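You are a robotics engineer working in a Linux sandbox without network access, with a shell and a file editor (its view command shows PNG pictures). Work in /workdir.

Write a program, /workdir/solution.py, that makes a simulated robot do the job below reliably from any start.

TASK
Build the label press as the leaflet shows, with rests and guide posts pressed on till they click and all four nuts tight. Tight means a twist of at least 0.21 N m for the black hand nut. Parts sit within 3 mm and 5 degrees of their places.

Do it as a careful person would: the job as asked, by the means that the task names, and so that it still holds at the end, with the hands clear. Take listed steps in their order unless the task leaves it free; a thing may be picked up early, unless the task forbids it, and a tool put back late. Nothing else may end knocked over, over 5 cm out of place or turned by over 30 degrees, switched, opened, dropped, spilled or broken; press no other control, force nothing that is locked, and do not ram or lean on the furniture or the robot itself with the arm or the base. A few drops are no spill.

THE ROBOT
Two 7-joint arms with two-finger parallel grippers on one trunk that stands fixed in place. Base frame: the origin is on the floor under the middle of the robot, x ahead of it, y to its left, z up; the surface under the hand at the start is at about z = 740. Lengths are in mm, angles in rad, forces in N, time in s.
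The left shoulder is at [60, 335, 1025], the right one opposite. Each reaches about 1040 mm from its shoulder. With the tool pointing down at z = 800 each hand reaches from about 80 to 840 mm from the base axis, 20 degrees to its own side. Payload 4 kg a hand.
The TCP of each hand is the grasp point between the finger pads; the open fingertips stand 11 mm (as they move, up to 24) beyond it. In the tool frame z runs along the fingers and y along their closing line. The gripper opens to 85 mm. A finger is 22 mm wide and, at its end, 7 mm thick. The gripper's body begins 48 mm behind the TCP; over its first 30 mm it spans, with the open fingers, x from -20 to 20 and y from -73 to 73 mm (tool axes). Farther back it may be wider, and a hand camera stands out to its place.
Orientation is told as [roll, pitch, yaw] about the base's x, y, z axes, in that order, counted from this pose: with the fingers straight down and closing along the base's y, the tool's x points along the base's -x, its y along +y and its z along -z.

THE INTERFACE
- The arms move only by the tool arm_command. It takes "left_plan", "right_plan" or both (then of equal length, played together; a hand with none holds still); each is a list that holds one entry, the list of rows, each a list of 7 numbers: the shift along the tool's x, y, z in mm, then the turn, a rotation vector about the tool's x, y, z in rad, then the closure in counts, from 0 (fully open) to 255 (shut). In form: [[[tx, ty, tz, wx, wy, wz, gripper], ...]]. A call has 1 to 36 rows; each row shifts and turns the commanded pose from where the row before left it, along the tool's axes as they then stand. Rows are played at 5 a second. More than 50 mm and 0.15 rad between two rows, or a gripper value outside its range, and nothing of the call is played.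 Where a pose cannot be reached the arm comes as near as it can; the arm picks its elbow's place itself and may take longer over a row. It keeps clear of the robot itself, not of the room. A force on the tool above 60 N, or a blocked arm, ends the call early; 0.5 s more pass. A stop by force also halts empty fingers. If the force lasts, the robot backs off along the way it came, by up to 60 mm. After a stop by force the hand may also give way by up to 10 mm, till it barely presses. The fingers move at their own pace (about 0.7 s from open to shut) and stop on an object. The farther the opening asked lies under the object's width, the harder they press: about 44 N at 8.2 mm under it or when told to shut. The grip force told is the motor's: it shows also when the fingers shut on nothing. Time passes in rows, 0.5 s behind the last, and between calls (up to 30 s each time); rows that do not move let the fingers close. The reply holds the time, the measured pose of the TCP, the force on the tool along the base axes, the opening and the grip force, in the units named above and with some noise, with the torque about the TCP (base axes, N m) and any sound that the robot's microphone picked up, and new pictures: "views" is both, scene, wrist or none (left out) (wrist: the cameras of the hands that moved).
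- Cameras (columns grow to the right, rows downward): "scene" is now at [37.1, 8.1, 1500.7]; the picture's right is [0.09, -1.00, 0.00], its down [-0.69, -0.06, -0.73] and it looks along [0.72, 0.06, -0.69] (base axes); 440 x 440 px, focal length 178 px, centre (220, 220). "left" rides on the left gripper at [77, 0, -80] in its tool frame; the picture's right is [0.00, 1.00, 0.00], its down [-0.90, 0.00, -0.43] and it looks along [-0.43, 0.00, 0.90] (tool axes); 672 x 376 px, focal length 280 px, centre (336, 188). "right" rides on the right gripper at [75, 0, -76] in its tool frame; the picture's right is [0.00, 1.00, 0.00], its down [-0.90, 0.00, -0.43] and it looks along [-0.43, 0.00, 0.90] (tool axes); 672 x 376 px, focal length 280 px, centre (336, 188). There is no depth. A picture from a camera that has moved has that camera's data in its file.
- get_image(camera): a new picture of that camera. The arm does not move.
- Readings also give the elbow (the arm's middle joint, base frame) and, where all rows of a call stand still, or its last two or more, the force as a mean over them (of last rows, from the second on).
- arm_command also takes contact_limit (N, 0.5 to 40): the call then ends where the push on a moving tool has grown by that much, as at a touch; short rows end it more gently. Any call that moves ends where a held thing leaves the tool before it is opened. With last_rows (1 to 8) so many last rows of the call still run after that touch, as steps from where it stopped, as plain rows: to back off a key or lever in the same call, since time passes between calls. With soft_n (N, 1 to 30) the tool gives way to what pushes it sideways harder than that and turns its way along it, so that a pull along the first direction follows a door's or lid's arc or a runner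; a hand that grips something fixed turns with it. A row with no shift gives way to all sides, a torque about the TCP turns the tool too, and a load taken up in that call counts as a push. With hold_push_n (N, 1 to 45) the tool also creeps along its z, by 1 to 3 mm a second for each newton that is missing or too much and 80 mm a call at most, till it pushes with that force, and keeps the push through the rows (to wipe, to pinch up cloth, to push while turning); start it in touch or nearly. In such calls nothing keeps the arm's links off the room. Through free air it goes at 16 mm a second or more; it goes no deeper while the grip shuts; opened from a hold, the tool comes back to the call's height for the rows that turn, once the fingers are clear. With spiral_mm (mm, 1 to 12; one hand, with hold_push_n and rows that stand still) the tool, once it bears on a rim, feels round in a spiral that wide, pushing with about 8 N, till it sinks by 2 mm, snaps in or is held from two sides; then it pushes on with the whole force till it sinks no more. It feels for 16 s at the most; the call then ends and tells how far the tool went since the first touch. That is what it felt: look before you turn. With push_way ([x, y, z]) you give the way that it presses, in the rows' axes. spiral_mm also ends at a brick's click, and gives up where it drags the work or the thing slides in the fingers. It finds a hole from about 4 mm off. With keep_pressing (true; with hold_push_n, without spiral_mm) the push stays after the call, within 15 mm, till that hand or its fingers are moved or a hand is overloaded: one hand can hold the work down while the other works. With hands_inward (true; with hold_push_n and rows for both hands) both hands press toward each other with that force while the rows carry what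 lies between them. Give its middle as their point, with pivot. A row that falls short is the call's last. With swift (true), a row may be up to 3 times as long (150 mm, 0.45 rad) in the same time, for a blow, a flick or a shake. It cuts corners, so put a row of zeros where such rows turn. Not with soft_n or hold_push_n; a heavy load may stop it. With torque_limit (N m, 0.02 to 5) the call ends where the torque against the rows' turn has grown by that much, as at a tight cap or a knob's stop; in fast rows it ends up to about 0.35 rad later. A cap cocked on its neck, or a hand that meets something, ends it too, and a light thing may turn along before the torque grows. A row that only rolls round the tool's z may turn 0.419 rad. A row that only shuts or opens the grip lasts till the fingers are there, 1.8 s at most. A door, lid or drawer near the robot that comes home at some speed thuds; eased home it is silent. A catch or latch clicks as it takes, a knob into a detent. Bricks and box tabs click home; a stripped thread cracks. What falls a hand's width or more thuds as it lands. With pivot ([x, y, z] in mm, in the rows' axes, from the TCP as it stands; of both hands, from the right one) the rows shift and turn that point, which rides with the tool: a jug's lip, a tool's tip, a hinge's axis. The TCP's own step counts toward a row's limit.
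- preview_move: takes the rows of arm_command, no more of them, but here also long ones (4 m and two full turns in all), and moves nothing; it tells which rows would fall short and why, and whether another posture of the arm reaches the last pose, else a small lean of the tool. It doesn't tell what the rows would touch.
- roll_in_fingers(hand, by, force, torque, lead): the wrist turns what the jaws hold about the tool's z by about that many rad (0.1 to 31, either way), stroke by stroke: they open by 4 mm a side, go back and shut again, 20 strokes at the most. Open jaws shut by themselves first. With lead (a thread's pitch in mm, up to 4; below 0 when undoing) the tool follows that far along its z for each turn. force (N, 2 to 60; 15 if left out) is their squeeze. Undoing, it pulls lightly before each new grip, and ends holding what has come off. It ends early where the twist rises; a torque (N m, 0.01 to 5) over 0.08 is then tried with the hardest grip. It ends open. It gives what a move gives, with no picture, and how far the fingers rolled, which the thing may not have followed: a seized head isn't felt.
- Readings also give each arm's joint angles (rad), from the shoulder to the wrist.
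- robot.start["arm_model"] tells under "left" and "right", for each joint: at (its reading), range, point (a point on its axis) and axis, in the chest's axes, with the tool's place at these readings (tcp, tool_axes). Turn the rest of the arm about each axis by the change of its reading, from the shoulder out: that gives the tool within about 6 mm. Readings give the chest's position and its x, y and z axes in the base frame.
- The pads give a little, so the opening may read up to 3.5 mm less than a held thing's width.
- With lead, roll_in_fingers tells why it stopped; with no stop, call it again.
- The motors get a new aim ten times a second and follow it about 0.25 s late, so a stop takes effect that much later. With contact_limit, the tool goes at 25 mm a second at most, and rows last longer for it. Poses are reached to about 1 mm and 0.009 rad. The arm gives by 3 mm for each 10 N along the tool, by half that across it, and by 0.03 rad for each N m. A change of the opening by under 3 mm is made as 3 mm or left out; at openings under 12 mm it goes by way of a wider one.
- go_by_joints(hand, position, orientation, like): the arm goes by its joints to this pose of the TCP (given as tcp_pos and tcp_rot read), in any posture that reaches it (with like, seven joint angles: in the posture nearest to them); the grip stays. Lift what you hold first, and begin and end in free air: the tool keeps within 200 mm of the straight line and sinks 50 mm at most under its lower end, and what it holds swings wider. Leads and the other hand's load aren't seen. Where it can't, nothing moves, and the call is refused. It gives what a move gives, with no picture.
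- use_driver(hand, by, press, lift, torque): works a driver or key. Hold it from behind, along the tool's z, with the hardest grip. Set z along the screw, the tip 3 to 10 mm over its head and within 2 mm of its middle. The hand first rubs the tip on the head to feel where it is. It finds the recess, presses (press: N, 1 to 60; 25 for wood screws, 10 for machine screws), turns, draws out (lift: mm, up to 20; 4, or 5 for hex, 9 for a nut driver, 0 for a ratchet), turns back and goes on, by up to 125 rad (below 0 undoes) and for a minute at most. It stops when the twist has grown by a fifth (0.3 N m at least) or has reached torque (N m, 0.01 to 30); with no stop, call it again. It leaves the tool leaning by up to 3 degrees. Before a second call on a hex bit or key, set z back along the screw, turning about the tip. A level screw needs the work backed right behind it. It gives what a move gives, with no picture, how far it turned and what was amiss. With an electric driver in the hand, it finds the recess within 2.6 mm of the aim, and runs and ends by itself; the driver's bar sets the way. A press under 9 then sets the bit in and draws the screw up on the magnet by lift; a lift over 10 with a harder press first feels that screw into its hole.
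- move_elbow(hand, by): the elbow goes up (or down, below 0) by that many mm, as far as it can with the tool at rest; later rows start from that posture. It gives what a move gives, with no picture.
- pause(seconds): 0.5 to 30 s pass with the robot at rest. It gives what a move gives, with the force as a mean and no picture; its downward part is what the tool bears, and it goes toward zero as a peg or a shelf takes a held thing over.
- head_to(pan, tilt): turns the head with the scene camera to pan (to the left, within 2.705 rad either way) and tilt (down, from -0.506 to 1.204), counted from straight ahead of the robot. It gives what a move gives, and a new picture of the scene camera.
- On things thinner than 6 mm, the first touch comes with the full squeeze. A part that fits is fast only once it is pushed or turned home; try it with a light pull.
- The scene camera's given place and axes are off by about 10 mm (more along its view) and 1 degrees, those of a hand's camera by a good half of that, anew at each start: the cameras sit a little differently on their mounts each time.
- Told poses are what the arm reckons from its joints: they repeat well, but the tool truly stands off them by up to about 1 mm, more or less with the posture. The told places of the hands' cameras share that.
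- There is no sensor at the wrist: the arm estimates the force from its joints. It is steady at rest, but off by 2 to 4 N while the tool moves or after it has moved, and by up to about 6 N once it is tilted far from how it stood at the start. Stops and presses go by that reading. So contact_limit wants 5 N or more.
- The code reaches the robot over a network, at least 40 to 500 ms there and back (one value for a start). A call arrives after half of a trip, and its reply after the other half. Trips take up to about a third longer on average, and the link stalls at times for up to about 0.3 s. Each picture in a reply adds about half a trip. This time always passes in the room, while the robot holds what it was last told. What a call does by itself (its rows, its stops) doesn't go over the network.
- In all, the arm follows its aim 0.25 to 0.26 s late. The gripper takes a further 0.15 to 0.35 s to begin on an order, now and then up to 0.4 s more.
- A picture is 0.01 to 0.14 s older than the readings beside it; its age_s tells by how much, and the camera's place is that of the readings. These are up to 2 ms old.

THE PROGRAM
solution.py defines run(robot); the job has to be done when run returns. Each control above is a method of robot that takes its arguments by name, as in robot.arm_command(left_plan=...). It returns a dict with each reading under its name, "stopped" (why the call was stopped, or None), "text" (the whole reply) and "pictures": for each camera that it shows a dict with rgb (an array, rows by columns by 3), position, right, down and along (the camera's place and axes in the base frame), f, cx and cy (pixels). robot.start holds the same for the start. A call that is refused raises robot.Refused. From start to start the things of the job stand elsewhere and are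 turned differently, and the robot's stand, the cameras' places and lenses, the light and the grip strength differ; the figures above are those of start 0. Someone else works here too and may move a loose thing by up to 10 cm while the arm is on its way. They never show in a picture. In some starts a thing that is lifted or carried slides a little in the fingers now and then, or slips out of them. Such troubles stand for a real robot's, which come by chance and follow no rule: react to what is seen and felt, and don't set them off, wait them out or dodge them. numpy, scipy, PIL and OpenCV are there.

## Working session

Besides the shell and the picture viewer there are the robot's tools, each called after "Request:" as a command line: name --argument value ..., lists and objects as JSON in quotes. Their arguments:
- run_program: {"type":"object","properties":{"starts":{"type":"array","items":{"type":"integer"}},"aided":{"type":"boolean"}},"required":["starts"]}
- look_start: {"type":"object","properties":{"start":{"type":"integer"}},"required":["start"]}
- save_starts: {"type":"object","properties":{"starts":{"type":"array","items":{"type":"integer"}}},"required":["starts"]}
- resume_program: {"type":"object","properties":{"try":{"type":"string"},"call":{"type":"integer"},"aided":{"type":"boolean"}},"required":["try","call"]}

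Start 0 reads:
time_s: 0.0
left_tcp_pos: [417.0, 195.1, 1077.7]
left_tcp_rot: [0.0, 0.0, 0.0]
left_force: [0.0, 0.0, 0.0]
left_torque: [0.0, 0.0, 0.0]
left_opening: 85.1
left_gripper_force: 0.1
left_joint angles: [-0.047, 0.204, -0.504, 1.555, 0.101, 1.407, 2.677]
left_elbow: [141.9, 340.2, 1437.0]
right_tcp_pos: [498.5, -214.9, 1029.3]
right_tcp_rot: [0.0, 0.0, 0.0]
right_force: [0.0, 0.0, 0.0]
right_torque: [0.0, 0.0, 0.0]
right_opening: 85.1
right_gripper_force: 0.1
right_joint angles: [-0.379, 0.576, -1.082, 1.438, 0.508, 1.428, 2.436]
right_elbow: [265.1, -421.1, 1381.0]
chest position: [-0.3, 0.0, 1024.7]
chest axes: [[1.0, -0.0004, 0.0], [0.0004, 1.0, 0.0], [0.0, 0.0, 1.0]]
head pan, tilt: [0.087, 0.757]
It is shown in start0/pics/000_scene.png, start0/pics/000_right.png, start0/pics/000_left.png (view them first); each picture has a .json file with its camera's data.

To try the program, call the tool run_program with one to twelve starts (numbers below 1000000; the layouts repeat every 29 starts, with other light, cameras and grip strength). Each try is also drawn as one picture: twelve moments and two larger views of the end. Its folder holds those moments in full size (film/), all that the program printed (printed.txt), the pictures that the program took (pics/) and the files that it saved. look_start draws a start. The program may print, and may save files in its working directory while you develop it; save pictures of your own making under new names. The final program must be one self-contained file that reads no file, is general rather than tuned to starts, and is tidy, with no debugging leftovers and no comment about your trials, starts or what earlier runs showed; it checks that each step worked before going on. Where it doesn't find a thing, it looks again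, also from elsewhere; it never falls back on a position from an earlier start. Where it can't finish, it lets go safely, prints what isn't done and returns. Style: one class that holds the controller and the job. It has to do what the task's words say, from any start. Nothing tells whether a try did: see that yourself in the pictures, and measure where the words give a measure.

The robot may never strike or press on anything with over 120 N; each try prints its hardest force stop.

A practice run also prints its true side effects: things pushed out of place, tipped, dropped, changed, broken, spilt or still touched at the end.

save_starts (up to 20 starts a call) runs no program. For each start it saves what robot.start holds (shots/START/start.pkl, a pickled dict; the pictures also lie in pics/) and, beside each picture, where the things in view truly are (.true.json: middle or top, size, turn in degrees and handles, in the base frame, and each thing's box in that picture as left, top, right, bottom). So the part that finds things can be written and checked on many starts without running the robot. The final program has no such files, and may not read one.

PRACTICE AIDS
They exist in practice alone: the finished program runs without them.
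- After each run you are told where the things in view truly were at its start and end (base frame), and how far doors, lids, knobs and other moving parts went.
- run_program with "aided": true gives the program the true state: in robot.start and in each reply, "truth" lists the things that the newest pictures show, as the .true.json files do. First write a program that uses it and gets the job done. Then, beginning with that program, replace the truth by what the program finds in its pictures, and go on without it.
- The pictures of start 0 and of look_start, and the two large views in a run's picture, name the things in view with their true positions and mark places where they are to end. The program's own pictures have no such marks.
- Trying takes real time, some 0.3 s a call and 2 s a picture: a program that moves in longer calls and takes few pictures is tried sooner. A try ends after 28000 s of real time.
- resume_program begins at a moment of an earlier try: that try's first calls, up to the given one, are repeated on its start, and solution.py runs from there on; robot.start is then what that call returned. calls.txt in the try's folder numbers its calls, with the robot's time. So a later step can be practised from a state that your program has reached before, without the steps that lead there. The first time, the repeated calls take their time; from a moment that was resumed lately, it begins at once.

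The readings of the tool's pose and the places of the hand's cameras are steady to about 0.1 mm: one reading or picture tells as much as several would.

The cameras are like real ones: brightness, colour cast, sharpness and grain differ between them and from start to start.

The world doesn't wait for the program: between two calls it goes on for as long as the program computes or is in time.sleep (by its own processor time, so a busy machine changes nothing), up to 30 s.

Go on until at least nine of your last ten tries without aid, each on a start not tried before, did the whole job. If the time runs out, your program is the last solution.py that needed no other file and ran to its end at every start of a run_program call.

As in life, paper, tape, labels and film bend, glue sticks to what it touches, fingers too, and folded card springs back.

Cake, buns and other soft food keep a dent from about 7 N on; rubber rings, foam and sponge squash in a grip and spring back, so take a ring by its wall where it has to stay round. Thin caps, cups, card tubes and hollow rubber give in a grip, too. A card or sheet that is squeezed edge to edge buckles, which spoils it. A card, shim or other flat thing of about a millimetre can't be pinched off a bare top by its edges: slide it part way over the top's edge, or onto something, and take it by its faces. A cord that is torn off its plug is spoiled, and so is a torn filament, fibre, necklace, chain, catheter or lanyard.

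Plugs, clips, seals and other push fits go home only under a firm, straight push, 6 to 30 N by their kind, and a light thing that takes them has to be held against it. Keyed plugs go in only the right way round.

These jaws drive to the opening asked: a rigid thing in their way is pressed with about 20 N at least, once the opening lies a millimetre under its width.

```bash
cd /workdir; ls -laR . | head -50; cat start0/pics/*.json; nproc; free -g; python3 -c "import numpy, scipy, cv2, PIL; print(numpy.__version__, scipy.__version__, cv2.__version__, PIL.__version__)"
```

```text
.:
total 16
drwxr-xr-x  4 agent agent 4096 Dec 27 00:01 .
drwxr-xr-x 22 root  root  4096 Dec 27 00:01 ..
drwxr-xr-x  2 agent agent 4096 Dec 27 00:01 pics
drwxr-xr-x  3 agent agent 4096 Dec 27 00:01 start0

./pics:
total 8
drwxr-xr-x 2 agent agent 4096 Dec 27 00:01 .
drwxr-xr-x 4 agent agent 4096 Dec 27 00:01 ..

./start0:
total 12
drwxr-xr-x 3 agent agent 4096 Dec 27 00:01 .
drwxr-xr-x 4 agent agent 4096 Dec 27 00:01 ..
drwxr-xr-x 2 agent agent 4096 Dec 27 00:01 pics

./start0/pics:
total 960
drwxr-xr-x 2 agent agent   4096 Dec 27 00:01 .
drwxr-xr-x 3 agent agent   4096 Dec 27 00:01 ..
-rw-r--r-- 1 agent agent    193 Jan  1  1970 000_left.json
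-rw-r--r-- 1 agent agent 363332 Jan  1  1970 000_left.png
-rw-r--r-- 1 agent agent    189 Jan  1  1970 000_right.json
-rw-r--r-- 1 agent agent 335890 Jan  1  1970 000_right.png
-rw-r--r-- 1 agent agent    191 Jan  1  1970 000_scene.json
-rw-r--r-- 1 agent agent 254335 Jan  1  1970 000_scene.png
{"position": [340.7, 195.6, 1156.7], "right": [0.0007, 1.0, 0.0012], "down": [0.9022, -0.0013, 0.4312], "along": [0.4312, 0.0008, -0.9022], "f": 280.5, "cx": 336.0, "cy": 188.0, "age_s": 0.092}{"position": [423.1, -214.5, 1104.3], "right": [0.001, 1.0, -0.0003], "down": [0.9029, -0.0007, 0.43], "along": [0.43, -0.0006, -0.9029], "f": 280.5, "cx": 336.0, "cy": 188.0, "age_s": 0.1}{"position": [37.1, 8.1, 1500.7], "right": [0.0864, -0.9963, 0.0], "down": [-0.6851, -0.0594, -0.726], "along": [0.7233, 0.0627, -0.6876], "f": 178.4, "cx": 220.0, "cy": 220.0, "age_s": 0.12}2
               total        used        free      shared  buff/cache   available
Mem:               3           0           3           0           0           3
Swap:              0           0           0
2.3.5 1.16.1 4.12.0 12.3.0
```

View /workdir/start0/pics/000_scene.png

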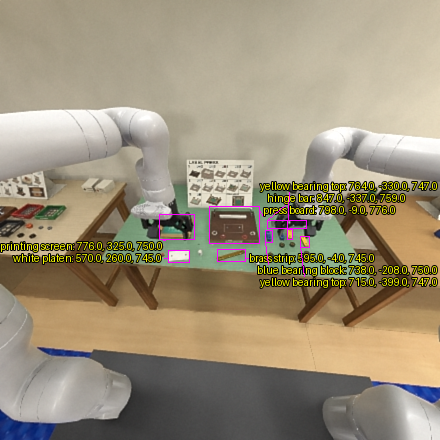

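View /workdir/start0/pics/000_right.png

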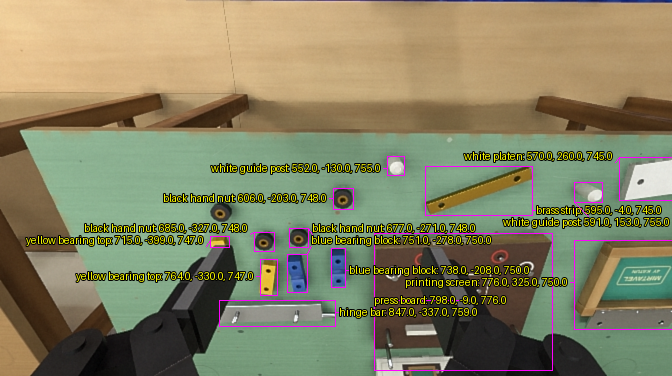

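View /workdir/start0/pics/000_left.png

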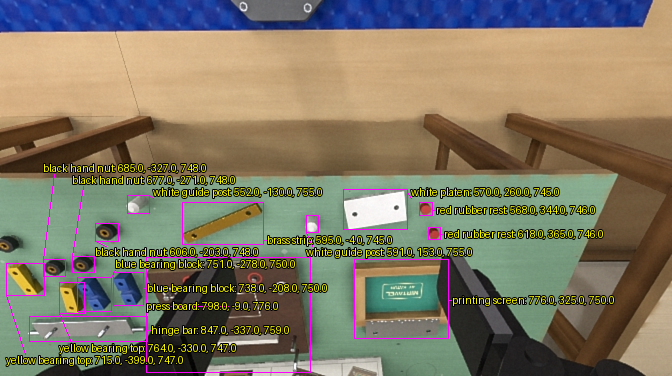

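Request:
save_starts --starts '[0,1,2,3,4,5,6,7,8,9,10,11,12,13,14,15,16,17,18,19]'

```text
shots/0: start.pkl, pics/000_scene.true.json, pics/000_right.true.json, pics/000_left.true.json
shots/1: start.pkl, pics/000_scene.true.json, pics/000_right.true.json, pics/000_left.true.json
shots/2: start.pkl, pics/000_scene.true.json, pics/000_right.true.json, pics/000_left.true.json
shots/3: start.pkl, pics/000_scene.true.json, pics/000_right.true.json, pics/000_left.true.json
shots/4: start.pkl, pics/000_scene.true.json, pics/000_right.true.json, pics/000_left.true.json
shots/5: start.pkl, pics/000_scene.true.json, pics/000_right.true.json, pics/000_left.true.json
shots/6: start.pkl, pics/000_scene.true.json, pics/000_right.true.json, pics/000_left.true.json
shots/7: start.pkl, pics/000_scene.true.json, pics/000_right.true.json, pics/000_left.true.json
shots/8: start.pkl, pics/000_scene.true.json, pics/000_right.true.json, pics/000_left.true.json
shots/9: start.pkl, pics/000_scene.true.json, pics/000_right.true.json, pics/000_left.true.json
shots/10: start.pkl, pics/000_scene.true.json, pics/000_right.true.json, pics/000_left.true.json
shots/11: start.pkl, pics/000_scene.true.json, pics/000_right.true.json, pics/000_left.true.json
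shots/12: start.pkl, pics/000_scene.true.json, pics/000_right.true.json, pics/000_left.true.json
shots/13: start.pkl, pics/000_scene.true.json, pics/000_right.true.json, pics/000_left.true.json
shots/14: start.pkl, pics/000_scene.true.json, pics/000_right.true.json, pics/000_left.true.json
shots/15: start.pkl, pics/000_scene.true.json, pics/000_right.true.json, pics/000_left.true.json
shots/16: start.pkl, pics/000_scene.true.json, pics/000_right.true.json, pics/000_left.true.json
shots/17: start.pkl, pics/000_scene.true.json, pics/000_right.true.json, pics/000_left.true.json
shots/18: start.pkl, pics/000_scene.true.json, pics/000_right.true.json, pics/000_left.true.json
shots/19: start.pkl, pics/000_scene.true.json, pics/000_right.true.json, pics/000_left.true.json
```

Request:
look_start --start 1

```text
time_s: 0.0
left_tcp_pos: [428.8, 168.7, 1079.3]
left_tcp_rot: [0.002, -0.002, 0.0]
left_force: [0.0, 0.0, 0.0]
left_torque: [0.0, 0.0, 0.0]
left_opening: 85.2
left_gripper_force: 0.0
left_joint angles: [0.045, 0.253, -0.482, 1.489, 0.119, 1.428, 2.611]
left_elbow: [162.9, 331.0, 1432.9]
right_tcp_pos: [515.9, -171.2, 1017.9]
right_tcp_rot: [0.0, 0.0, -0.002]
right_force: [0.0, 0.0, 0.0]
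right_torque: [0.0, 0.0, 0.0]
right_opening: 85.2
right_gripper_force: 0.1
right_joint angles: [-0.099, 0.539, -0.73, 1.365, 0.356, 1.37, 2.51]
right_elbow: [271.1, -357.9, 1388.0]
chest position: [0.1, -0.1, 1024.6]
chest axes: [[1.0, -0.0004, 0.0], [0.0004, 1.0, 0.0], [0.0, 0.0, 1.0]]
head pan, tilt: [-0.051, 0.742]
pictures: runs/002_start1/pics/000_scene.png, runs/002_start1/pics/000_right.png, runs/002_start1/pics/000_left.png
```

```bash
cd /workdir; python3 -c "
import json,pickle
for c in ['scene','left','right']:
    d=json.load(open(f'shots/0/pics/000_{c}.true.json'))
    print(c)
    for t in (d if isinstance(d,list) else [d]): print(t)
s=pickle.load(open('shots/0/start.pkl','rb'))
for k,v in s.items():
    if k!='pictures': print(k,v)
"; ls -R runs shots/0
```

```text
scene
{'time_s': 0.0, 'things': [{'name': 'press board', 'centre': [798.0, -9.0, 776.0], 'size': [270.0, 240.0, 71.0], 'yaw': -87.0, 'tilt': 0, 'foot_top_z': [740.0, 811.0], 'box': [209, 206, 259, 243]}, {'name': 'white platen', 'centre': [570.0, 260.0, 745.0], 'size': [100.0, 56.0, 10.0], 'yaw': -80.0, 'tilt': 0, 'foot_top_z': [740.0, 749.0], 'box': [168, 250, 189, 262]}, {'name': 'hinge bar', 'centre': [847.0, -337.0, 759.0], 'size': [248.0, 42.0, 37.0], 'yaw': -88.0, 'tilt': 0, 'foot_top_z': [740.0, 777.0], 'box': [267, 220, 306, 228]}, {'name': 'printing screen', 'centre': [776.0, 325.0, 750.0], 'size': [190.0, 186.0, 20.0], 'yaw': -88.0, 'tilt': 0, 'foot_top_z': [740.0, 760.0], 'box': [159, 214, 194, 239]}, {'name': 'brass strip', 'centre': [595.0, -4.0, 745.0], 'size': [150.0, 19.0, 10.0], 'yaw': -66.0, 'tilt': 0, 'foot_top_z': [740.0, 750.0], 'box': [217, 249, 245, 261]}, {'name': 'blue bearing block', 'centre': [738.0, -208.0, 750.0], 'size': [22.0, 66.0, 20.0], 'yaw': -88.0, 'tilt': 0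, 'foot_top_z': [740.0, 760.0], 'box': [265, 230, 272, 242]}, {'name': 'yellow bearing top', 'centre': [764.0, -330.0, 747.0], 'size': [22.0, 66.0, 14.0], 'yaw': -100.0, 'tilt': 0, 'foot_top_z': [740.0, 754.0], 'box': [287, 229, 292, 239]}, {'name': 'blue bearing block', 'centre': [751.0, -278.0, 750.0], 'size': [22.0, 66.0, 20.0], 'yaw': -84.0, 'tilt': 0, 'foot_top_z': [740.0, 760.0]}, {'name': 'yellow bearing top', 'centre': [715.0, -399.0, 747.0], 'size': [22.0, 66.0, 14.0], 'yaw': -83.0, 'tilt': 0, 'foot_top_z': [740.0, 754.0], 'box': [300, 236, 309, 247]}, {'name': 'red rubber rest', 'centre': [568.0, 344.0, 746.0], 'size': [18.0, 18.0, 12.0], 'yaw': -73.0, 'tilt': 0, 'foot_top_z': [740.0, 752.0]}, {'name': 'red rubber rest', 'centre': [618.0, 365.0, 746.0], 'size': [18.0, 18.0, 12.0], 'yaw': -102.0, 'tilt': 0, 'foot_top_z': [740.0, 752.0]}, {'name': 'white guide post', 'centre': [591.0, 153.0, 755.0], 'size': [19.0, 19.0, 30.0], 'yaw': -108.0, 'tilt': 0, 'foot_top_z': [740.0, 770.0]}, {'name': 'white guide post', 'centre': [552.0, -130.0, 755.0], 'size': [19.0, 19.0, 30.0], 'yaw': -68.0, 'tilt': 0, 'foot_top_z': [740.0, 770.0]}, {'name': 'black hand nut', 'centre': [606.0, -203.0, 748.0], 'size': [30.0, 30.0, 16.0], 'yaw': -77.0, 'tilt': 0, 'foot_top_z': [740.0, 756.0]}, {'name': 'black hand nut', 'centre': [677.0, -271.0, 748.0], 'size': [30.0, 30.0, 16.0], 'yaw': -92.0, 'tilt': 0, 'foot_top_z': [740.0, 756.0]}, {'name': 'black hand nut', 'centre': [685.0, -327.0, 748.0], 'size': [30.0, 30.0, 16.0], 'yaw': -108.0, 'tilt': 0, 'foot_top_z': [740.0, 756.0]}]}
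left
{'time_s': 0.0, 'things': [{'name': 'press board', 'centre': [798.0, -9.0, 776.0], 'size': [270.0, 240.0, 71.0], 'yaw': -87.0, 'tilt': 0, 'foot_top_z': [740.0, 811.0], 'box': [146, 257, 310, 372]}, {'name': 'white platen', 'centre': [570.0, 260.0, 745.0], 'size': [100.0, 56.0, 10.0], 'yaw': -80.0, 'tilt': 0, 'foot_top_z': [740.0, 749.0], 'box': [343, 189, 407, 229]}, {'name': 'hinge bar', 'centre': [847.0, -337.0, 759.0], 'size': [248.0, 42.0, 37.0], 'yaw': -88.0, 'tilt': 0, 'foot_top_z': [740.0, 777.0], 'box': [29, 316, 147, 341]}, {'name': 'printing screen', 'centre': [776.0, 325.0, 750.0], 'size': [190.0, 186.0, 20.0], 'yaw': -88.0, 'tilt': 0, 'foot_top_z': [740.0, 760.0], 'box': [354, 259, 448, 338]}, {'name': 'brass strip', 'centre': [595.0, -4.0, 745.0], 'size': [150.0, 19.0, 10.0], 'yaw': -66.0, 'tilt': 0, 'foot_top_z': [740.0, 750.0], 'box': [182, 202, 263, 244]}, {'name': 'blue bearing block', 'centre': [738.0, -208.0, 750.0], 'size': [22.0, 66.0, 20.0], 'yaw': -88.0, 'tilt': 0, 'foot_top_z': [740.0, 760.0], 'box': [113, 272, 143, 305]}, {'name': 'yellow bearing top', 'centre': [764.0, -330.0, 747.0], 'size': [22.0, 66.0, 14.0], 'yaw': -100.0, 'tilt': 0, 'foot_top_z': [740.0, 754.0], 'box': [59, 282, 84, 313]}, {'name': 'blue bearing block', 'centre': [751.0, -278.0, 750.0], 'size': [22.0, 66.0, 20.0], 'yaw': -84.0, 'tilt': 0, 'foot_top_z': [740.0, 760.0], 'box': [77, 277, 111, 311]}, {'name': 'yellow bearing top', 'centre': [715.0, -399.0, 747.0], 'size': [22.0, 66.0, 14.0], 'yaw': -83.0, 'tilt': 0, 'foot_top_z': [740.0, 754.0], 'box': [6, 263, 44, 295]}, {'name': 'red rubber rest', 'centre': [568.0, 344.0, 746.0], 'size': [18.0, 18.0, 12.0], 'yaw': -73.0, 'tilt': 0, 'foot_top_z': [740.0, 752.0], 'box': [419, 202, 432, 215]}, {'name': 'red rubber rest', 'centre':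 [618.0, 365.0, 746.0], 'size': [18.0, 18.0, 12.0], 'yaw': -102.0, 'tilt': 0, 'foot_top_z': [740.0, 752.0], 'box': [428, 227, 440, 239]}, {'name': 'white guide post', 'centre': [591.0, 153.0, 755.0], 'size': [19.0, 19.0, 30.0], 'yaw': -108.0, 'tilt': 0, 'foot_top_z': [740.0, 770.0], 'box': [306, 215, 318, 232]}, {'name': 'white guide post', 'centre': [552.0, -130.0, 755.0], 'size': [19.0, 19.0, 30.0], 'yaw': -68.0, 'tilt': 0, 'foot_top_z': [740.0, 770.0], 'box': [127, 195, 149, 213]}, {'name': 'black hand nut', 'centre': [606.0, -203.0, 748.0], 'size': [30.0, 30.0, 16.0], 'yaw': -77.0, 'tilt': 0, 'foot_top_z': [740.0, 756.0], 'box': [95, 223, 118, 241]}, {'name': 'black hand nut', 'centre': [677.0, -271.0, 748.0], 'size': [30.0, 30.0, 16.0], 'yaw': -92.0, 'tilt': 0, 'foot_top_z': [740.0, 756.0], 'box': [72, 256, 94, 272]}, {'name': 'black hand nut', 'centre': [685.0, -327.0, 748.0], 'size': [30.0, 30.0, 16.0], 'yaw': -108.0, 'tilt': 0, 'foot_top_z': [740.0, 756.0], 'box': [43, 259, 65, 276]}]}
right
{'time_s': 0.0, 'things': [{'name': 'press board', 'centre': [798.0, -9.0, 776.0], 'size': [270.0, 240.0, 71.0], 'yaw': -87.0, 'tilt': 0, 'foot_top_z': [740.0, 811.0], 'box': [374, 233, 552, 370]}, {'name': 'white platen', 'centre': [570.0, 260.0, 745.0], 'size': [100.0, 56.0, 10.0], 'yaw': -80.0, 'tilt': 0, 'foot_top_z': [740.0, 749.0], 'box': [619, 157, 672, 200]}, {'name': 'hinge bar', 'centre': [847.0, -337.0, 759.0], 'size': [248.0, 42.0, 37.0], 'yaw': -88.0, 'tilt': 0, 'foot_top_z': [740.0, 777.0], 'box': [219, 300, 335, 326]}, {'name': 'printing screen', 'centre': [776.0, 325.0, 750.0], 'size': [190.0, 186.0, 20.0], 'yaw': -88.0, 'tilt': 0, 'foot_top_z': [740.0, 760.0], 'box': [574, 240, 672, 329]}, {'name': 'brass strip', 'centre': [595.0, -4.0, 745.0], 'size': [150.0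, 19.0, 10.0], 'yaw': -66.0, 'tilt': 0, 'foot_top_z': [740.0, 750.0], 'box': [425, 166, 532, 215]}, {'name': 'blue bearing block', 'centre': [738.0, -208.0, 750.0], 'size': [22.0, 66.0, 20.0], 'yaw': -88.0, 'tilt': 0, 'foot_top_z': [740.0, 760.0], 'box': [331, 248, 345, 287]}, {'name': 'yellow bearing top', 'centre': [764.0, -330.0, 747.0], 'size': [22.0, 66.0, 14.0], 'yaw': -100.0, 'tilt': 0, 'foot_top_z': [740.0, 754.0], 'box': [260, 259, 277, 295]}, {'name': 'blue bearing block', 'centre': [751.0, -278.0, 750.0], 'size': [22.0, 66.0, 20.0], 'yaw': -84.0, 'tilt': 0, 'foot_top_z': [740.0, 760.0], 'box': [287, 254, 307, 292]}, {'name': 'yellow bearing top', 'centre': [715.0, -399.0, 747.0], 'size': [22.0, 66.0, 14.0], 'yaw': -83.0, 'tilt': 0, 'foot_top_z': [740.0, 754.0], 'box': [210, 236, 229, 247]}, {'name': 'red rubber rest', 'centre': [568.0, 344.0, 746.0], 'size': [18.0, 18.0, 12.0], 'yaw': -73.0, 'tilt': 0, 'foot_top_z': [740.0, 752.0]}, {'name': 'red rubber rest', 'centre': [618.0, 365.0, 746.0], 'size': [18.0, 18.0, 12.0], 'yaw': -102.0, 'tilt': 0, 'foot_top_z': [740.0, 752.0]}, {'name': 'white guide post', 'centre': [591.0, 153.0, 755.0], 'size': [19.0, 19.0, 30.0], 'yaw': -108.0, 'tilt': 0, 'foot_top_z': [740.0, 770.0], 'box': [574, 182, 602, 202]}, {'name': 'white guide post', 'centre': [552.0, -130.0, 755.0], 'size': [19.0, 19.0, 30.0], 'yaw': -68.0, 'tilt': 0, 'foot_top_z': [740.0, 770.0], 'box': [387, 156, 404, 175]}, {'name': 'black hand nut', 'centre': [606.0, -203.0, 748.0], 'size': [30.0, 30.0, 16.0], 'yaw': -77.0, 'tilt': 0, 'foot_top_z': [740.0, 756.0], 'box': [333, 188, 353, 209]}, {'name': 'black hand nut', 'centre': [677.0, -271.0, 748.0], 'size': [30.0, 30.0, 16.0], 'yaw': -92.0, 'tilt': 0, 'foot_top_z': [740.0, 756.0], 'box': [289, 228, 308, 247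]}, {'name': 'black hand nut', 'centre': [685.0, -327.0, 748.0], 'size': [30.0, 30.0, 16.0], 'yaw': -108.0, 'tilt': 0, 'foot_top_z': [740.0, 756.0], 'box': [254, 232, 274, 251]}]}
stopped None
text time_s: 0.0
left_tcp_pos: [417.0, 195.1, 1077.7]
left_tcp_rot: [0.0, 0.0, 0.0]
left_force: [0.0, 0.0, 0.0]
left_torque: [0.0, 0.0, 0.0]
left_opening: 85.1
left_gripper_force: 0.1
left_joint angles: [-0.047, 0.204, -0.504, 1.555, 0.101, 1.407, 2.677]
left_elbow: [141.9, 340.2, 1437.0]
right_tcp_pos: [498.5, -214.9, 1029.3]
right_tcp_rot: [0.0, 0.0, 0.0]
right_force: [0.0, 0.0, 0.0]
right_torque: [0.0, 0.0, 0.0]
right_opening: 85.1
right_gripper_force: 0.1
right_joint angles: [-0.379, 0.576, -1.082, 1.438, 0.508, 1.428, 2.436]
right_elbow: [265.1, -421.1, 1381.0]
chest position: [-0.3, 0.0, 1024.7]
chest axes: [[1.0, -0.0004, 0.0], [0.0004, 1.0, 0.0], [0.0, 0.0, 1.0]]
head pan, tilt: [0.087, 0.757]
time_s 0.0
left_tcp_pos [417.0, 195.1, 1077.7]
left_tcp_rot [0.0, 0.0, 0.0]
left_force [0.0, 0.0, 0.0]
left_torque [0.0, 0.0, 0.0]
left_opening 85.1
left_gripper_force 0.1
left_joint angles [-0.047, 0.204, -0.504, 1.555, 0.101, 1.407, 2.677]
left_elbow [141.9, 340.2, 1437.0]
right_tcp_pos [498.5, -214.9, 1029.3]
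right_tcp_rot [0.0, 0.0, 0.0]
right_force [0.0, 0.0, 0.0]
right_torque [0.0, 0.0, 0.0]
right_opening 85.1
right_gripper_force 0.1
right_joint angles [-0.379, 0.576, -1.082, 1.438, 0.508, 1.428, 2.436]
right_elbow [265.1, -421.1, 1381.0]
chest position [-0.3, 0.0, 1024.7]
chest axes [[1.0, -0.0004, 0.0], [0.0004, 1.0, 0.0], [0.0, 0.0, 1.0]]
head pan, tilt [0.087, 0.757]
arm_model {'left': {'at': [-0.0473, 0.2049, -0.50475, 1.55456, 0.10088, 1.40726, 2.67646], 'range': [[-3.05433, 3.05433], [-2.19911, 2.19911], [-3.05433, 3.05433], [0.03491, 2.53073], [-3.05433, 3.05433], [-2.04204, 2.04204], [-3.05433, 3.05433]], 'point': [[60.0, 330.0, -128.4], [59.7, 335.4, 0.0], [102.2, 343.8, 206.0], [142.2, 340.1, 412.6], [323.3, 242.2, 379.4], [416.7, 195.1, 362.2], [416.7, 195.1, 194.7]], 'axis': [[0.0, 0.0, -1.0], [-0.0473, 0.9989, 0.0], [0.2033, 0.0096, 0.9791], [0.4316, 0.8967, -0.0984], [0.882, -0.4424, -0.1623], [0.4484, 0.8938, 0.0009], [0.0008, 0.0006, -1.0]], 'slides': [False, False, False, False, False, False, False], 'tcp': [416.9, 195.2, 52.7], 'tool_axes': [[-1.0, -0.0001, -0.0008], [-0.0001, 1.0, 0.0006], [0.0008, 0.0006, -1.0]]}, 'right': {'at': [-0.37839, 0.57648, -1.08158, 1.4378, 0.50789, 1.4282, 2.43596], 'range': [[-3.05433, 3.05433], [-2.19911, 2.19911], [-3.05433, 3.05433], [0.03491, 2.53073], [-3.05433, 3.05433], [-2.04204, 2.04204], [-3.05433, 3.05433]], 'point': [[60.0, -330.0, -128.4], [58.0, -335.0, 0.0], [162.2, -383.3, 176.4], [265.5, -421.1, 355.8], [419.2, -282.8, 329.1], [498.9, -214.6, 314.0], [498.7, -214.6, 146.6]], 'axis': [[0.0, 0.0, 1.0], [0.3694, 0.9293, 0.0], [-0.5065, 0.2014, -0.8384], [-0.5141, 0.71, 0.4812], [-0.7532, -0.6421, 0.1427], [-0.6488, 0.761, -0.0002], [0.0004, 0.0006, 1.0]], 'slides': [False, False, False, False, False, False, False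], 'tcp': [498.7, -214.7, 4.5], 'tool_axes': [[-1.0, -0.0003, 0.0004], [-0.0003, 1.0, -0.0006], [-0.0004, -0.0006, -1.0]]}}
runs:
002_start1

runs/002_start1:
pics

runs/002_start1/pics:
000_left.json
000_left.png
000_right.json
000_right.png
000_scene.json
000_scene.png

shots/0:
pics
start.pkl

shots/0/pics:
000_left.json
000_left.png
000_left.true.json
000_right.json
000_right.png
000_right.true.json
000_scene.json
000_scene.png
000_scene.true.json
```

View /workdir/runs/002_start1/pics/000_scene.png

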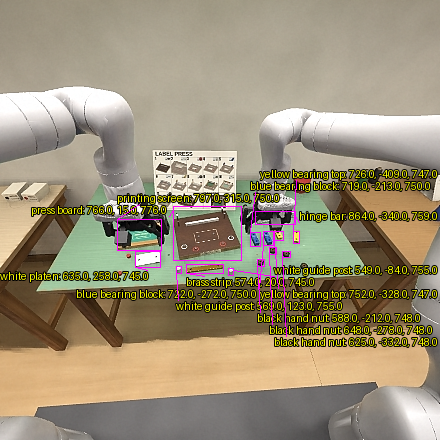

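Request:
save_starts --starts '[20,21,22,23,24,25,26,27,28]'

```text
shots/20: start.pkl, pics/000_scene.true.json, pics/000_right.true.json, pics/000_left.true.json
shots/21: start.pkl, pics/000_scene.true.json, pics/000_right.true.json, pics/000_left.true.json
shots/22: start.pkl, pics/000_scene.true.json, pics/000_right.true.json, pics/000_left.true.json
shots/23: start.pkl, pics/000_scene.true.json, pics/000_right.true.json, pics/000_left.true.json
shots/24: start.pkl, pics/000_scene.true.json, pics/000_right.true.json, pics/000_left.true.json
shots/25: start.pkl, pics/000_scene.true.json, pics/000_right.true.json, pics/000_left.true.json
shots/26: start.pkl, pics/000_scene.true.json, pics/000_right.true.json, pics/000_left.true.json
shots/27: start.pkl, pics/000_scene.true.json, pics/000_right.true.json, pics/000_left.true.json
shots/28: start.pkl, pics/000_scene.true.json, pics/000_right.true.json, pics/000_left.true.json
```

```bash
cd /workdir; cat > tab.py <<'E'
import json,pickle,glob,collections
for s in range(29):
    things={}
    try:
        for c in ['scene','left','right']:
            d=json.load(open(f'shots/{s}/pics/000_{c}.true.json'))
            for t in d['things']:
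                things[(t['name'],tuple(t['centre']))]=t
    except FileNotFoundError: continue
    st=pickle.load(open(f'shots/{s}/start.pkl','rb'))
    print(s, st['left_tcp_pos'], st['right_tcp_pos'], {c:p['f'] for c,p in st['pictures'].items()})
    print('   ',' | '.join(f"{k[0].split()[-1]} {int(k[1][0])},{int(k[1][1])},{int(t['yaw'])}" for k,t in sorted(things.items())), things[list(things)[0]]['foot_top_z'])
E
python3 tab.py
```

```text
0 [417.0, 195.1, 1077.7] [498.5, -214.9, 1029.3] {'scene': 178.4, 'right': 280.5, 'left': 280.5}
    nut 606,-203,-77 | nut 677,-271,-92 | nut 685,-327,-108 | block 738,-208,-88 | block 751,-278,-84 | strip 595,-4,-66 | bar 847,-337,-88 | board 798,-9,-87 | screen 776,325,-88 | rest 568,344,-73 | rest 618,365,-102 | post 552,-130,-68 | post 591,153,-108 | platen 570,260,-80 | top 715,-399,-83 | top 764,-330,-100 [740.0, 811.0]
1 [428.8, 168.7, 1079.3] [515.9, -171.2, 1017.9] {'scene': 223.9, 'right': 280.5, 'left': 280.5}
    nut 588,-212,-76 | nut 625,-332,-121 | nut 648,-278,-105 | block 719,-213,-81 | block 722,-272,-83 | strip 574,20,-85 | bar 864,-340,-78 | board 766,15,-79 | screen 797,315,-82 | rest 568,356,-110 | rest 655,341,-89 | post 549,-84,-78 | post 569,123,-96 | platen 635,258,-80 | top 726,-409,-109 | top 752,-328,-84 [740.0, 811.0]
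2 [440.3, 133.1, 1057.6] [491.7, -230.5, 1020.2] {'scene': 179.7, 'right': 280.5, 'left': 280.5}
    nut 611,-178,-93 | nut 633,-325,-69 | nut 666,-252,-106 | block 723,-197,-109 | block 753,-258,-70 | strip 563,-3,-106 | bar 848,-317,-94 | board 773,13,-99 | screen 796,305,-98 | rest 591,419,-55 | rest 651,356,-100 | post 597,157,-126 | post 602,-107,-101 | platen 625,247,-88 | top 745,-415,-95 | top 765,-323,-109 [740.0, 811.0]
3 [510.8, 184.3, 1018.7] [498.6, -216.4, 1004.5] {'scene': 204.6, 'right': 280.5, 'left': 280.5}
    nut 559,-248,-97 | nut 648,-245,-106 | nut 665,-156,-92 | block 751,-276,-102 | block 756,-205,-115 | strip 552,-21,-92 | bar 895,-302,-73 | board 741,32,-86 | screen 784,323,-101 | rest 542,372,-77 | rest 633,361,-65 | post 544,-163,-61 | post 554,112,-72 | platen 568,248,-98 | top 718,-328,-95 [740.0, 811.0]
4 [500.0, 210.4, 1014.3] [486.9, -242.8, 998.0] {'scene': 198.2, 'right': 280.5, 'left': 280.5}
    nut 543,-296,-85 | nut 570,-215,-117 | nut 645,-202,-112 | block 716,-269,-97 | block 761,-219,-89 | strip 581,22,-90 | bar 871,-330,-87 | board 800,19,-96 | screen 784,298,-92 | rest 541,306,-79 | rest 577,362,-83 | post 621,134,-81 | post 700,-175,-94 | platen 585,222,-111 | top 739,-393,-62 | top 759,-313,-93 [740.0, 811.0]
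5 [421.0, 184.2, 1080.4] [515.9, -171.0, 1036.8] {'scene': 187.2, 'right': 280.5, 'left': 280.5}
    nut 580,-302,-63 | nut 629,-181,-80 | nut 714,-316,-78 | block 736,-188,-100 | block 764,-246,-69 | strip 604,14,-82 | bar 898,-270,-104 | board 791,25,-93 | screen 782,291,-97 | rest 620,312,-77 | rest 675,435,-91 | post 548,106,-72 | post 586,-121,-66 | platen 590,215,-86 | top 736,-423,-64 | top 787,-322,-85 [740.0, 811.0]
6 [512.0, 181.5, 1045.4] [501.6, -209.2, 1051.2] {'scene': 177.5, 'right': 280.5, 'left': 280.5}
    nut 577,-220,-120 | nut 594,-286,-77 | nut 638,-186,-95 | block 733,-174,-99 | block 734,-273,-74 | strip 604,-40,-57 | bar 834,-302,-98 | board 801,1,-86 | screen 774,293,-90 | rest 539,344,-86 | rest 630,304,-116 | post 623,181,-105 | post 624,-137,-63 | platen 566,239,-90 | top 722,-410,-75 | top 726,-321,-88 [740.0, 811.0]
7 [521.5, 152.7, 1013.7] [495.7, -223.1, 1054.8] {'scene': 178.3, 'right': 280.5, 'left': 280.5}
    nut 573,-312,-106 | nut 599,-222,-60 | nut 655,-224,-78 | block 733,-261,-74 | block 752,-201,-74 | strip 552,27,-84 | bar 841,-273,-99 | board 747,36,-89 | screen 783,322,-89 | rest 556,333,-115 | rest 618,404,-67 | post 575,174,-80 | post 664,-156,-73 | platen 624,258,-96 | top 730,-429,-82 | top 732,-336,-84 [740.0, 811.0]
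8 [512.5, 181.3, 1018.9] [306.4, -576.2, 1064.1] {'scene': 184.8, 'right': 280.5, 'left': 280.5}
    nut 565,-179,-88 | nut 597,-272,-112 | nut 666,-202,-58 | block 743,-216,-88 | block 762,-273,-97 | strip 558,16,-104 | bar 877,-336,-109 | board 743,-21,-89 | screen 793,322,-81 | rest 572,420,-121 | rest 581,346,-80 | post 571,-130,-78 | post 641,153,-64 | platen 625,250,-111 | top 721,-421,-61 | top 726,-328,-92 [740.0, 811.0]
9 [435.8, 147.9, 1060.0] [479.0, -257.0, 1030.9] {'scene': 203.1, 'right': 280.5, 'left': 280.5}
    nut 568,-179,-91 | nut 598,-338,-120 | nut 607,-278,-90 | block 752,-185,-83 | block 765,-231,-84 | strip 547,-21,-91 | bar 860,-326,-97 | board 773,11,-103 | screen 798,332,-98 | rest 541,290,-96 | rest 622,358,-79 | post 574,82,-100 | post 654,-177,-107 | platen 626,268,-108 | top 716,-367,-50 | top 762,-294,-89 [740.0, 811.0]
10 [440.2, 130.8, 1056.3] [419.2, -189.6, 1091.0] {'scene': 205.1, 'right': 280.5, 'left': 280.5}
    nut 588,-315,-57 | nut 668,-288,-69 | nut 676,-180,-99 | block 752,-274,-100 | block 766,-187,-108 | strip 542,23,-92 | bar 851,-324,-93 | board 760,3,-88 | screen 791,276,-77 | rest 581,331,-81 | rest 641,390,-68 | post 565,133,-117 | post 566,-188,-112 | platen 576,235,-76 | top 719,-340,-93 | top 728,-394,-76 [740.0, 811.0]
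11 [435.9, 148.1, 1049.4] [480.6, -253.7, 1014.0] {'scene': 210.1, 'right': 280.5, 'left': 280.5}
    nut 593,-345,-91 | nut 602,-244,-107 | nut 654,-216,-84 | block 731,-208,-67 | block 761,-271,-70 | strip 545,-34,-89 | bar 855,-322,-92 | board 769,0,-86 | screen 785,339,-79 | rest 562,366,-106 | rest 575,421,-105 | post 566,-137,-108 | post 609,75,-82 | platen 595,249,-65 | top 721,-331,-89 | top 760,-421,-101 [740.0, 811.0]
12 [419.0, 189.5, 1093.6] [492.9, -229.7, 986.5] {'scene': 210.6, 'right': 280.5, 'left': 280.5}
    nut 560,-314,-95 | nut 600,-199,-71 | nut 650,-274,-108 | block 729,-264,-87 | block 730,-195,-114 | strip 604,-35,-72 | bar 842,-277,-88 | board 788,5,-90 | screen 789,302,-92 | rest 587,372,-89 | rest 658,238,-120 | post 650,-164,-109 | post 659,185,-79 | platen 597,261,-84 | top 716,-380,-74 | top 759,-324,-79 [740.0, 811.0]
13 [504.0, 204.2, 1007.9] [489.3, -236.3, 1015.4] {'scene': 194.2, 'right': 280.5, 'left': 280.5}
    nut 559,-189,-83 | nut 563,-334,-87 | nut 627,-214,-109 | block 718,-279,-96 | block 725,-195,-72 | strip 568,6,-98 | bar 886,-324,-67 | board 756,-17,-88 | screen 780,291,-98 | rest 544,311,-79 | rest 627,429,-128 | post 599,-136,-74 | post 603,129,-85 | platen 576,227,-100 | top 739,-332,-81 | top 760,-394,-88 [740.0, 811.0]
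14 [442.6, 125.8, 1085.1] [479.5, -256.1, 1040.0] {'scene': 173.9, 'right': 280.5, 'left': 280.5}
    nut 599,-212,-67 | nut 620,-264,-83 | nut 651,-316,-81 | block 739,-258,-84 | block 750,-215,-92 | strip 553,-10,-79 | bar 856,-334,-86 | board 751,-7,-80 | screen 787,316,-91 | rest 636,326,-82 | rest 639,411,-99 | post 551,130,-92 | post 682,-211,-81 | platen 612,230,-98 | top 727,-421,-89 | top 758,-314,-80 [740.0, 811.0]
15 [489.9, 234.6, 1019.5] [482.7, -248.6, 988.1] {'scene': 208.6, 'right': 280.5, 'left': 280.5}
    nut 596,-191,-102 | nut 600,-338,-115 | nut 668,-228,-69 | block 752,-248,-70 | block 761,-180,-100 | strip 587,-23,-95 | bar 863,-347,-75 | board 793,0,-85 | screen 796,302,-99 | rest 570,326,-85 | rest 652,356,-112 | post 542,158,-110 | post 634,-148,-93 | platen 599,243,-63 | top 732,-317,-90 | top 734,-385,-101 [740.0, 811.0]
16 [425.5, 174.2, 1086.9] [407.0, -214.6, 1091.7] {'scene': 193.6, 'right': 280.5, 'left': 280.5}
    nut 562,-281,-113 | nut 626,-280,-75 | nut 654,-212,-77 | block 723,-190,-93 | block 734,-269,-80 | strip 541,33,-89 | bar 836,-310,-96 | board 759,-3,-77 | screen 783,272,-89 | rest 548,256,-63 | rest 656,392,-76 | post 556,-115,-113 | post 578,81,-101 | platen 631,246,-84 | top 718,-419,-107 | top 747,-331,-114 [740.0, 811.0]
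17 [522.2, 150.0, 1014.8] [470.5, -272.5, 1036.3] {'scene': 209.5, 'right': 280.5, 'left': 280.5}
    nut 582,-289,-74 | nut 598,-193,-103 | nut 654,-275,-94 | block 727,-198,-82 | block 758,-268,-114 | strip 545,17,-86 | bar 873,-308,-75 | board 735,-22,-90 | screen 792,307,-90 | rest 594,371,-123 | rest 761,447,-82 | post 556,161,-60 | post 661,-204,-115 | platen 597,250,-81 | top 720,-332,-85 | top 727,-394,-76 [740.0, 811.0]
18 [428.0, 166.7, 1075.1] [427.7, -168.9, 1078.2] {'scene': 215.1, 'right': 280.5, 'left': 280.5}
    nut 562,-265,-92 | nut 644,-344,-74 | nut 663,-171,-68 | block 728,-263,-83 | block 734,-184,-101 | strip 603,29,-97 | bar 820,-304,-88 | board 781,4,-92 | screen 795,327,-74 | rest 552,337,-93 | rest 624,365,-120 | post 554,170,-101 | post 613,-144,-121 | platen 617,227,-80 | top 734,-384,-67 | top 734,-319,-90 [740.0, 811.0]
19 [502.7, 205.0, 1007.2] [508.5, -191.5, 997.5] {'scene': 202.7, 'right': 280.5, 'left': 280.5}
    nut 585,-181,-96 | nut 596,-251,-107 | nut 657,-182,-91 | block 739,-221,-89 | block 750,-159,-91 | strip 581,-3,-98 | bar 855,-312,-75 | board 786,31,-89 | screen 788,336,-105 | rest 612,340,-111 | rest 633,447,-123 | post 623,110,-69 | post 662,-227,-69 | platen 569,227,-75 | top 727,-352,-77 | top 752,-292,-78 [740.0, 811.0]
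20 [531.7, 282.5, 995.8] [479.7, -255.9, 1063.1] {'scene': 164.9, 'right': 280.5, 'left': 280.5}
    nut 560,-301,-111 | nut 628,-259,-90 | nut 645,-170,-79 | block 747,-178,-70 | block 756,-244,-98 | strip 547,19,-88 | bar 853,-273,-96 | board 792,20,-88 | screen 795,318,-73 | rest 584,311,-66 | rest 628,379,-125 | post 570,137,-77 | post 630,-5,-63 | platen 596,222,-69 | top 720,-322,-106 | top 743,-382,-94 [740.0, 811.0]
21 [437.5, 139.4, 1070.6] [505.6, -199.2, 1007.5] {'scene': 228.0, 'right': 280.5, 'left': 280.5}
    nut 563,-181,-94 | nut 592,-249,-103 | nut 650,-195,-89 | block 714,-270,-90 | block 761,-213,-71 | strip 565,-28,-99 | bar 889,-317,-110 | board 749,-17,-85 | screen 784,263,-79 | rest 587,337,-69 | rest 716,407,-80 | post 564,77,-114 | post 589,-138,-86 | platen 606,238,-103 | top 749,-316,-102 | top 752,-410,-59 [740.0, 811.0]
22 [510.3, 185.8, 986.1] [482.2, -251.3, 1020.2] {'scene': 207.3, 'right': 280.5, 'left': 280.5}
    nut 590,-232,-98 | nut 610,-344,-60 | nut 652,-189,-56 | block 751,-214,-96 | block 773,-164,-82 | strip 589,-20,-96 | bar 875,-343,-78 | board 767,20,-95 | screen 778,332,-82 | rest 557,413,-76 | rest 628,332,-68 | post 609,147,-88 | post 685,-243,-113 | platen 583,250,-96 | top 728,-296,-105 | top 761,-377,-89 [740.0, 811.0]
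23 [482.1, 249.5, 1062.3] [504.8, -200.3, 1014.4] {'scene': 171.8, 'right': 280.5, 'left': 280.5}
    nut 553,-255,-95 | nut 635,-285,-103 | nut 645,-216,-88 | block 715,-258,-82 | block 765,-164,-117 | strip 563,-4,-75 | bar 893,-270,-70 | board 741,20,-85 | screen 773,293,-92 | rest 630,338,-94 | rest 697,443,-90 | post 554,107,-66 | post 601,-153,-56 | platen 587,252,-75 | top 724,-335,-89 | top 753,-425,-77 [740.0, 811.0]
24 [479.4, 255.0, 1055.4] [497.4, -219.0, 1042.1] {'scene': 186.6, 'right': 280.5, 'left': 280.5}
    nut 555,-219,-122 | nut 666,-196,-94 | nut 667,-285,-65 | block 734,-207,-105 | block 746,-268,-85 | strip 642,33,-91 | bar 856,-289,-107 | board 808,6,-81 | screen 790,317,-86 | rest 562,346,-100 | rest 631,336,-65 | post 580,-56,-60 | post 588,85,-97 | platen 599,237,-121 | top 737,-386,-99 | top 738,-335,-91 [740.0, 811.0]
25 [490.3, 235.2, 1033.7] [471.1, -270.8, 1022.7] {'scene': 180.5, 'right': 280.5, 'left': 280.5}
    nut 614,-226,-95 | nut 664,-319,-96 | nut 668,-199,-69 | block 718,-269,-76 | block 750,-216,-83 | strip 583,-8,-109 | bar 862,-282,-108 | board 775,17,-82 | screen 793,289,-97 | rest 586,347,-65 | rest 675,446,-51 | post 579,102,-85 | post 590,-122,-111 | platen 582,257,-86 | top 746,-340,-87 | top 751,-408,-81 [740.0, 811.0]
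26 [480.2, 254.2, 995.4] [495.5, -223.0, 1055.4] {'scene': 191.3, 'right': 280.5, 'left': 280.5}
    nut 549,-250,-68 | nut 613,-197,-83 | nut 625,-250,-77 | block 715,-273,-83 | block 739,-193,-87 | strip 625,57,-88 | bar 836,-335,-99 | board 786,-28,-90 | screen 772,262,-92 | rest 591,336,-123 | rest 650,430,-102 | post 574,-20,-101 | post 576,107,-75 | platen 577,215,-101 | top 721,-404,-67 | top 729,-331,-101 [740.0, 811.0]
27 [435.6, 147.8, 1075.3] [304.0, -577.8, 1060.0] {'scene': 226.8, 'right': 280.5, 'left': 280.5}
    nut 566,-189,-99 | nut 618,-211,-77 | nut 682,-169,-87 | block 753,-233,-59 | block 771,-151,-97 | strip 569,6,-103 | bar 885,-329,-95 | board 799,24,-92 | screen 780,322,-95 | rest 611,419,-68 | rest 644,251,-98 | post 635,27,-107 | post 690,-244,-123 | platen 580,227,-77 | top 719,-371,-103 | top 767,-315,-113 [740.0, 811.0]
28 [516.8, 167.5, 1036.0] [500.7, -210.6, 1020.7] {'scene': 202.5, 'right': 280.5, 'left': 280.5}
    nut 571,-191,-85 | nut 577,-301,-52 | nut 625,-190,-85 | block 730,-214,-101 | block 746,-267,-76 | strip 552,4,-79 | bar 825,-310,-89 | board 797,-9,-89 | screen 784,253,-97 | rest 650,389,-94 | rest 690,401,-65 | post 542,109,-89 | post 591,-140,-57 | platen 596,246,-101 | top 714,-410,-86 | top 720,-334,-83 [740.0, 811.0]
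```

```bash
cd /workdir; cat > lib0.py <<'E'
import numpy as np, cv2, pickle
from scipy.spatial.transform import Rotation as Rot
R0=np.diag([-1.,1.,-1.])
def rot_of(rpy): return Rot.from_euler('xyz',rpy).as_matrix()@R0
def rpy_of(R): return Rot.from_matrix(R@R0).as_euler('xyz')
class Arm:
    def __init__(s,robot):
        s.r=robot; s.last=robot.start; s.grip={'left':0,'right':0}; s.n=0
    def pose(s,h):
        return np.array(s.last[h+'_tcp_pos'],float), rot_of(s.last[h+'_tcp_rot'])
    def rows(s,h,wps,step=45,turn=0.14,start=None):
        p,R=start or s.pose(h); out=[]
        for q,Q in wps:
            q=np.array(q,float)
            w=Rot.from_matrix(R.T@Q).as_rotvec()
            n=int(max(1,np.ceil(np.linalg.norm(q-p)/step),np.ceil(np.linalg.norm(w)/turn)))
            d=(q-p)/n
            for i in range(n):
                out.append([*(R.T@d),*(w/n),s.grip[h]]); R=R@Rot.from_rotvec(w/n).as_matrix()
            p=q
        return [[float(v) for v in r] for r in out]
    def cmd(s,h,rows,**k):
        s.last=s.r.arm_command(**{h+'_plan':[rows]},**k); return s.last
    def move(s,h,p,R,step=45,**k):
        rows=s.rows(h,[(p,R)],step)
        while len(rows)>36:
            s.cmd(h,rows[:36]); rows=rows[36:]
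        r=s.cmd(h,rows,**k)
        q,Q=s.pose(h)
        print(h,'move',np.round(p,1),'err',np.round(q-p,1),np.round(Rot.from_matrix(Q@R.T).as_rotvec(),3),r['stopped'],r[h+'_joint angles'],r[h+'_force'])
        return r
    def pic(s,cam,name=None):
        r=s.r.get_image(camera=cam); p=r['pictures'][cam]
        s.n+=1
        pickle.dump(dict(pic=p,last={k:v for k,v in r.items() if k!='pictures'}),open(f'pic_{name or s.n}.pkl','wb'))
        return p
E
cat > mk.sh <<'E'
#!/bin/bash
cat "$@" > /workdir/solution.py
E
chmod +x mk.sh
cat > e1.py <<'E'
def run(robot):
    a=Arm(robot)
    h='left'
    R=rot_of([0,-1.0,0])
    print(R)
    for i,(p) in enumerate([(750,60,1050),(850,120,1090),(850,0,1090),(850,-100,1090),(850,-100,990),(850,0,990),(850,120,990)]):
        if i==0:
            a.move('right',(450,-450,1050),R0)
        r=a.move(h,p,R); print(r['text']) if i==0 else None
        a.pic(h)
    a.move(h,(600,200,1050),R0)
    for p in [(780,0,950),(720,0,870),(820,0,900),(780,300,950),(600,300,900),(600,0,900)]:
        a.move(h,p,R0); a.pic(h)
    a.move(h,(450,450,1050),R0)
    h='right'
    for p in [(800,-300,950),(740,-300,850),(620,-250,850),(850,-300,870)]:
        a.move(h,p,R0); a.pic(h)
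E
./mk.sh lib0.py e1.py
```

```text
(no output)
```

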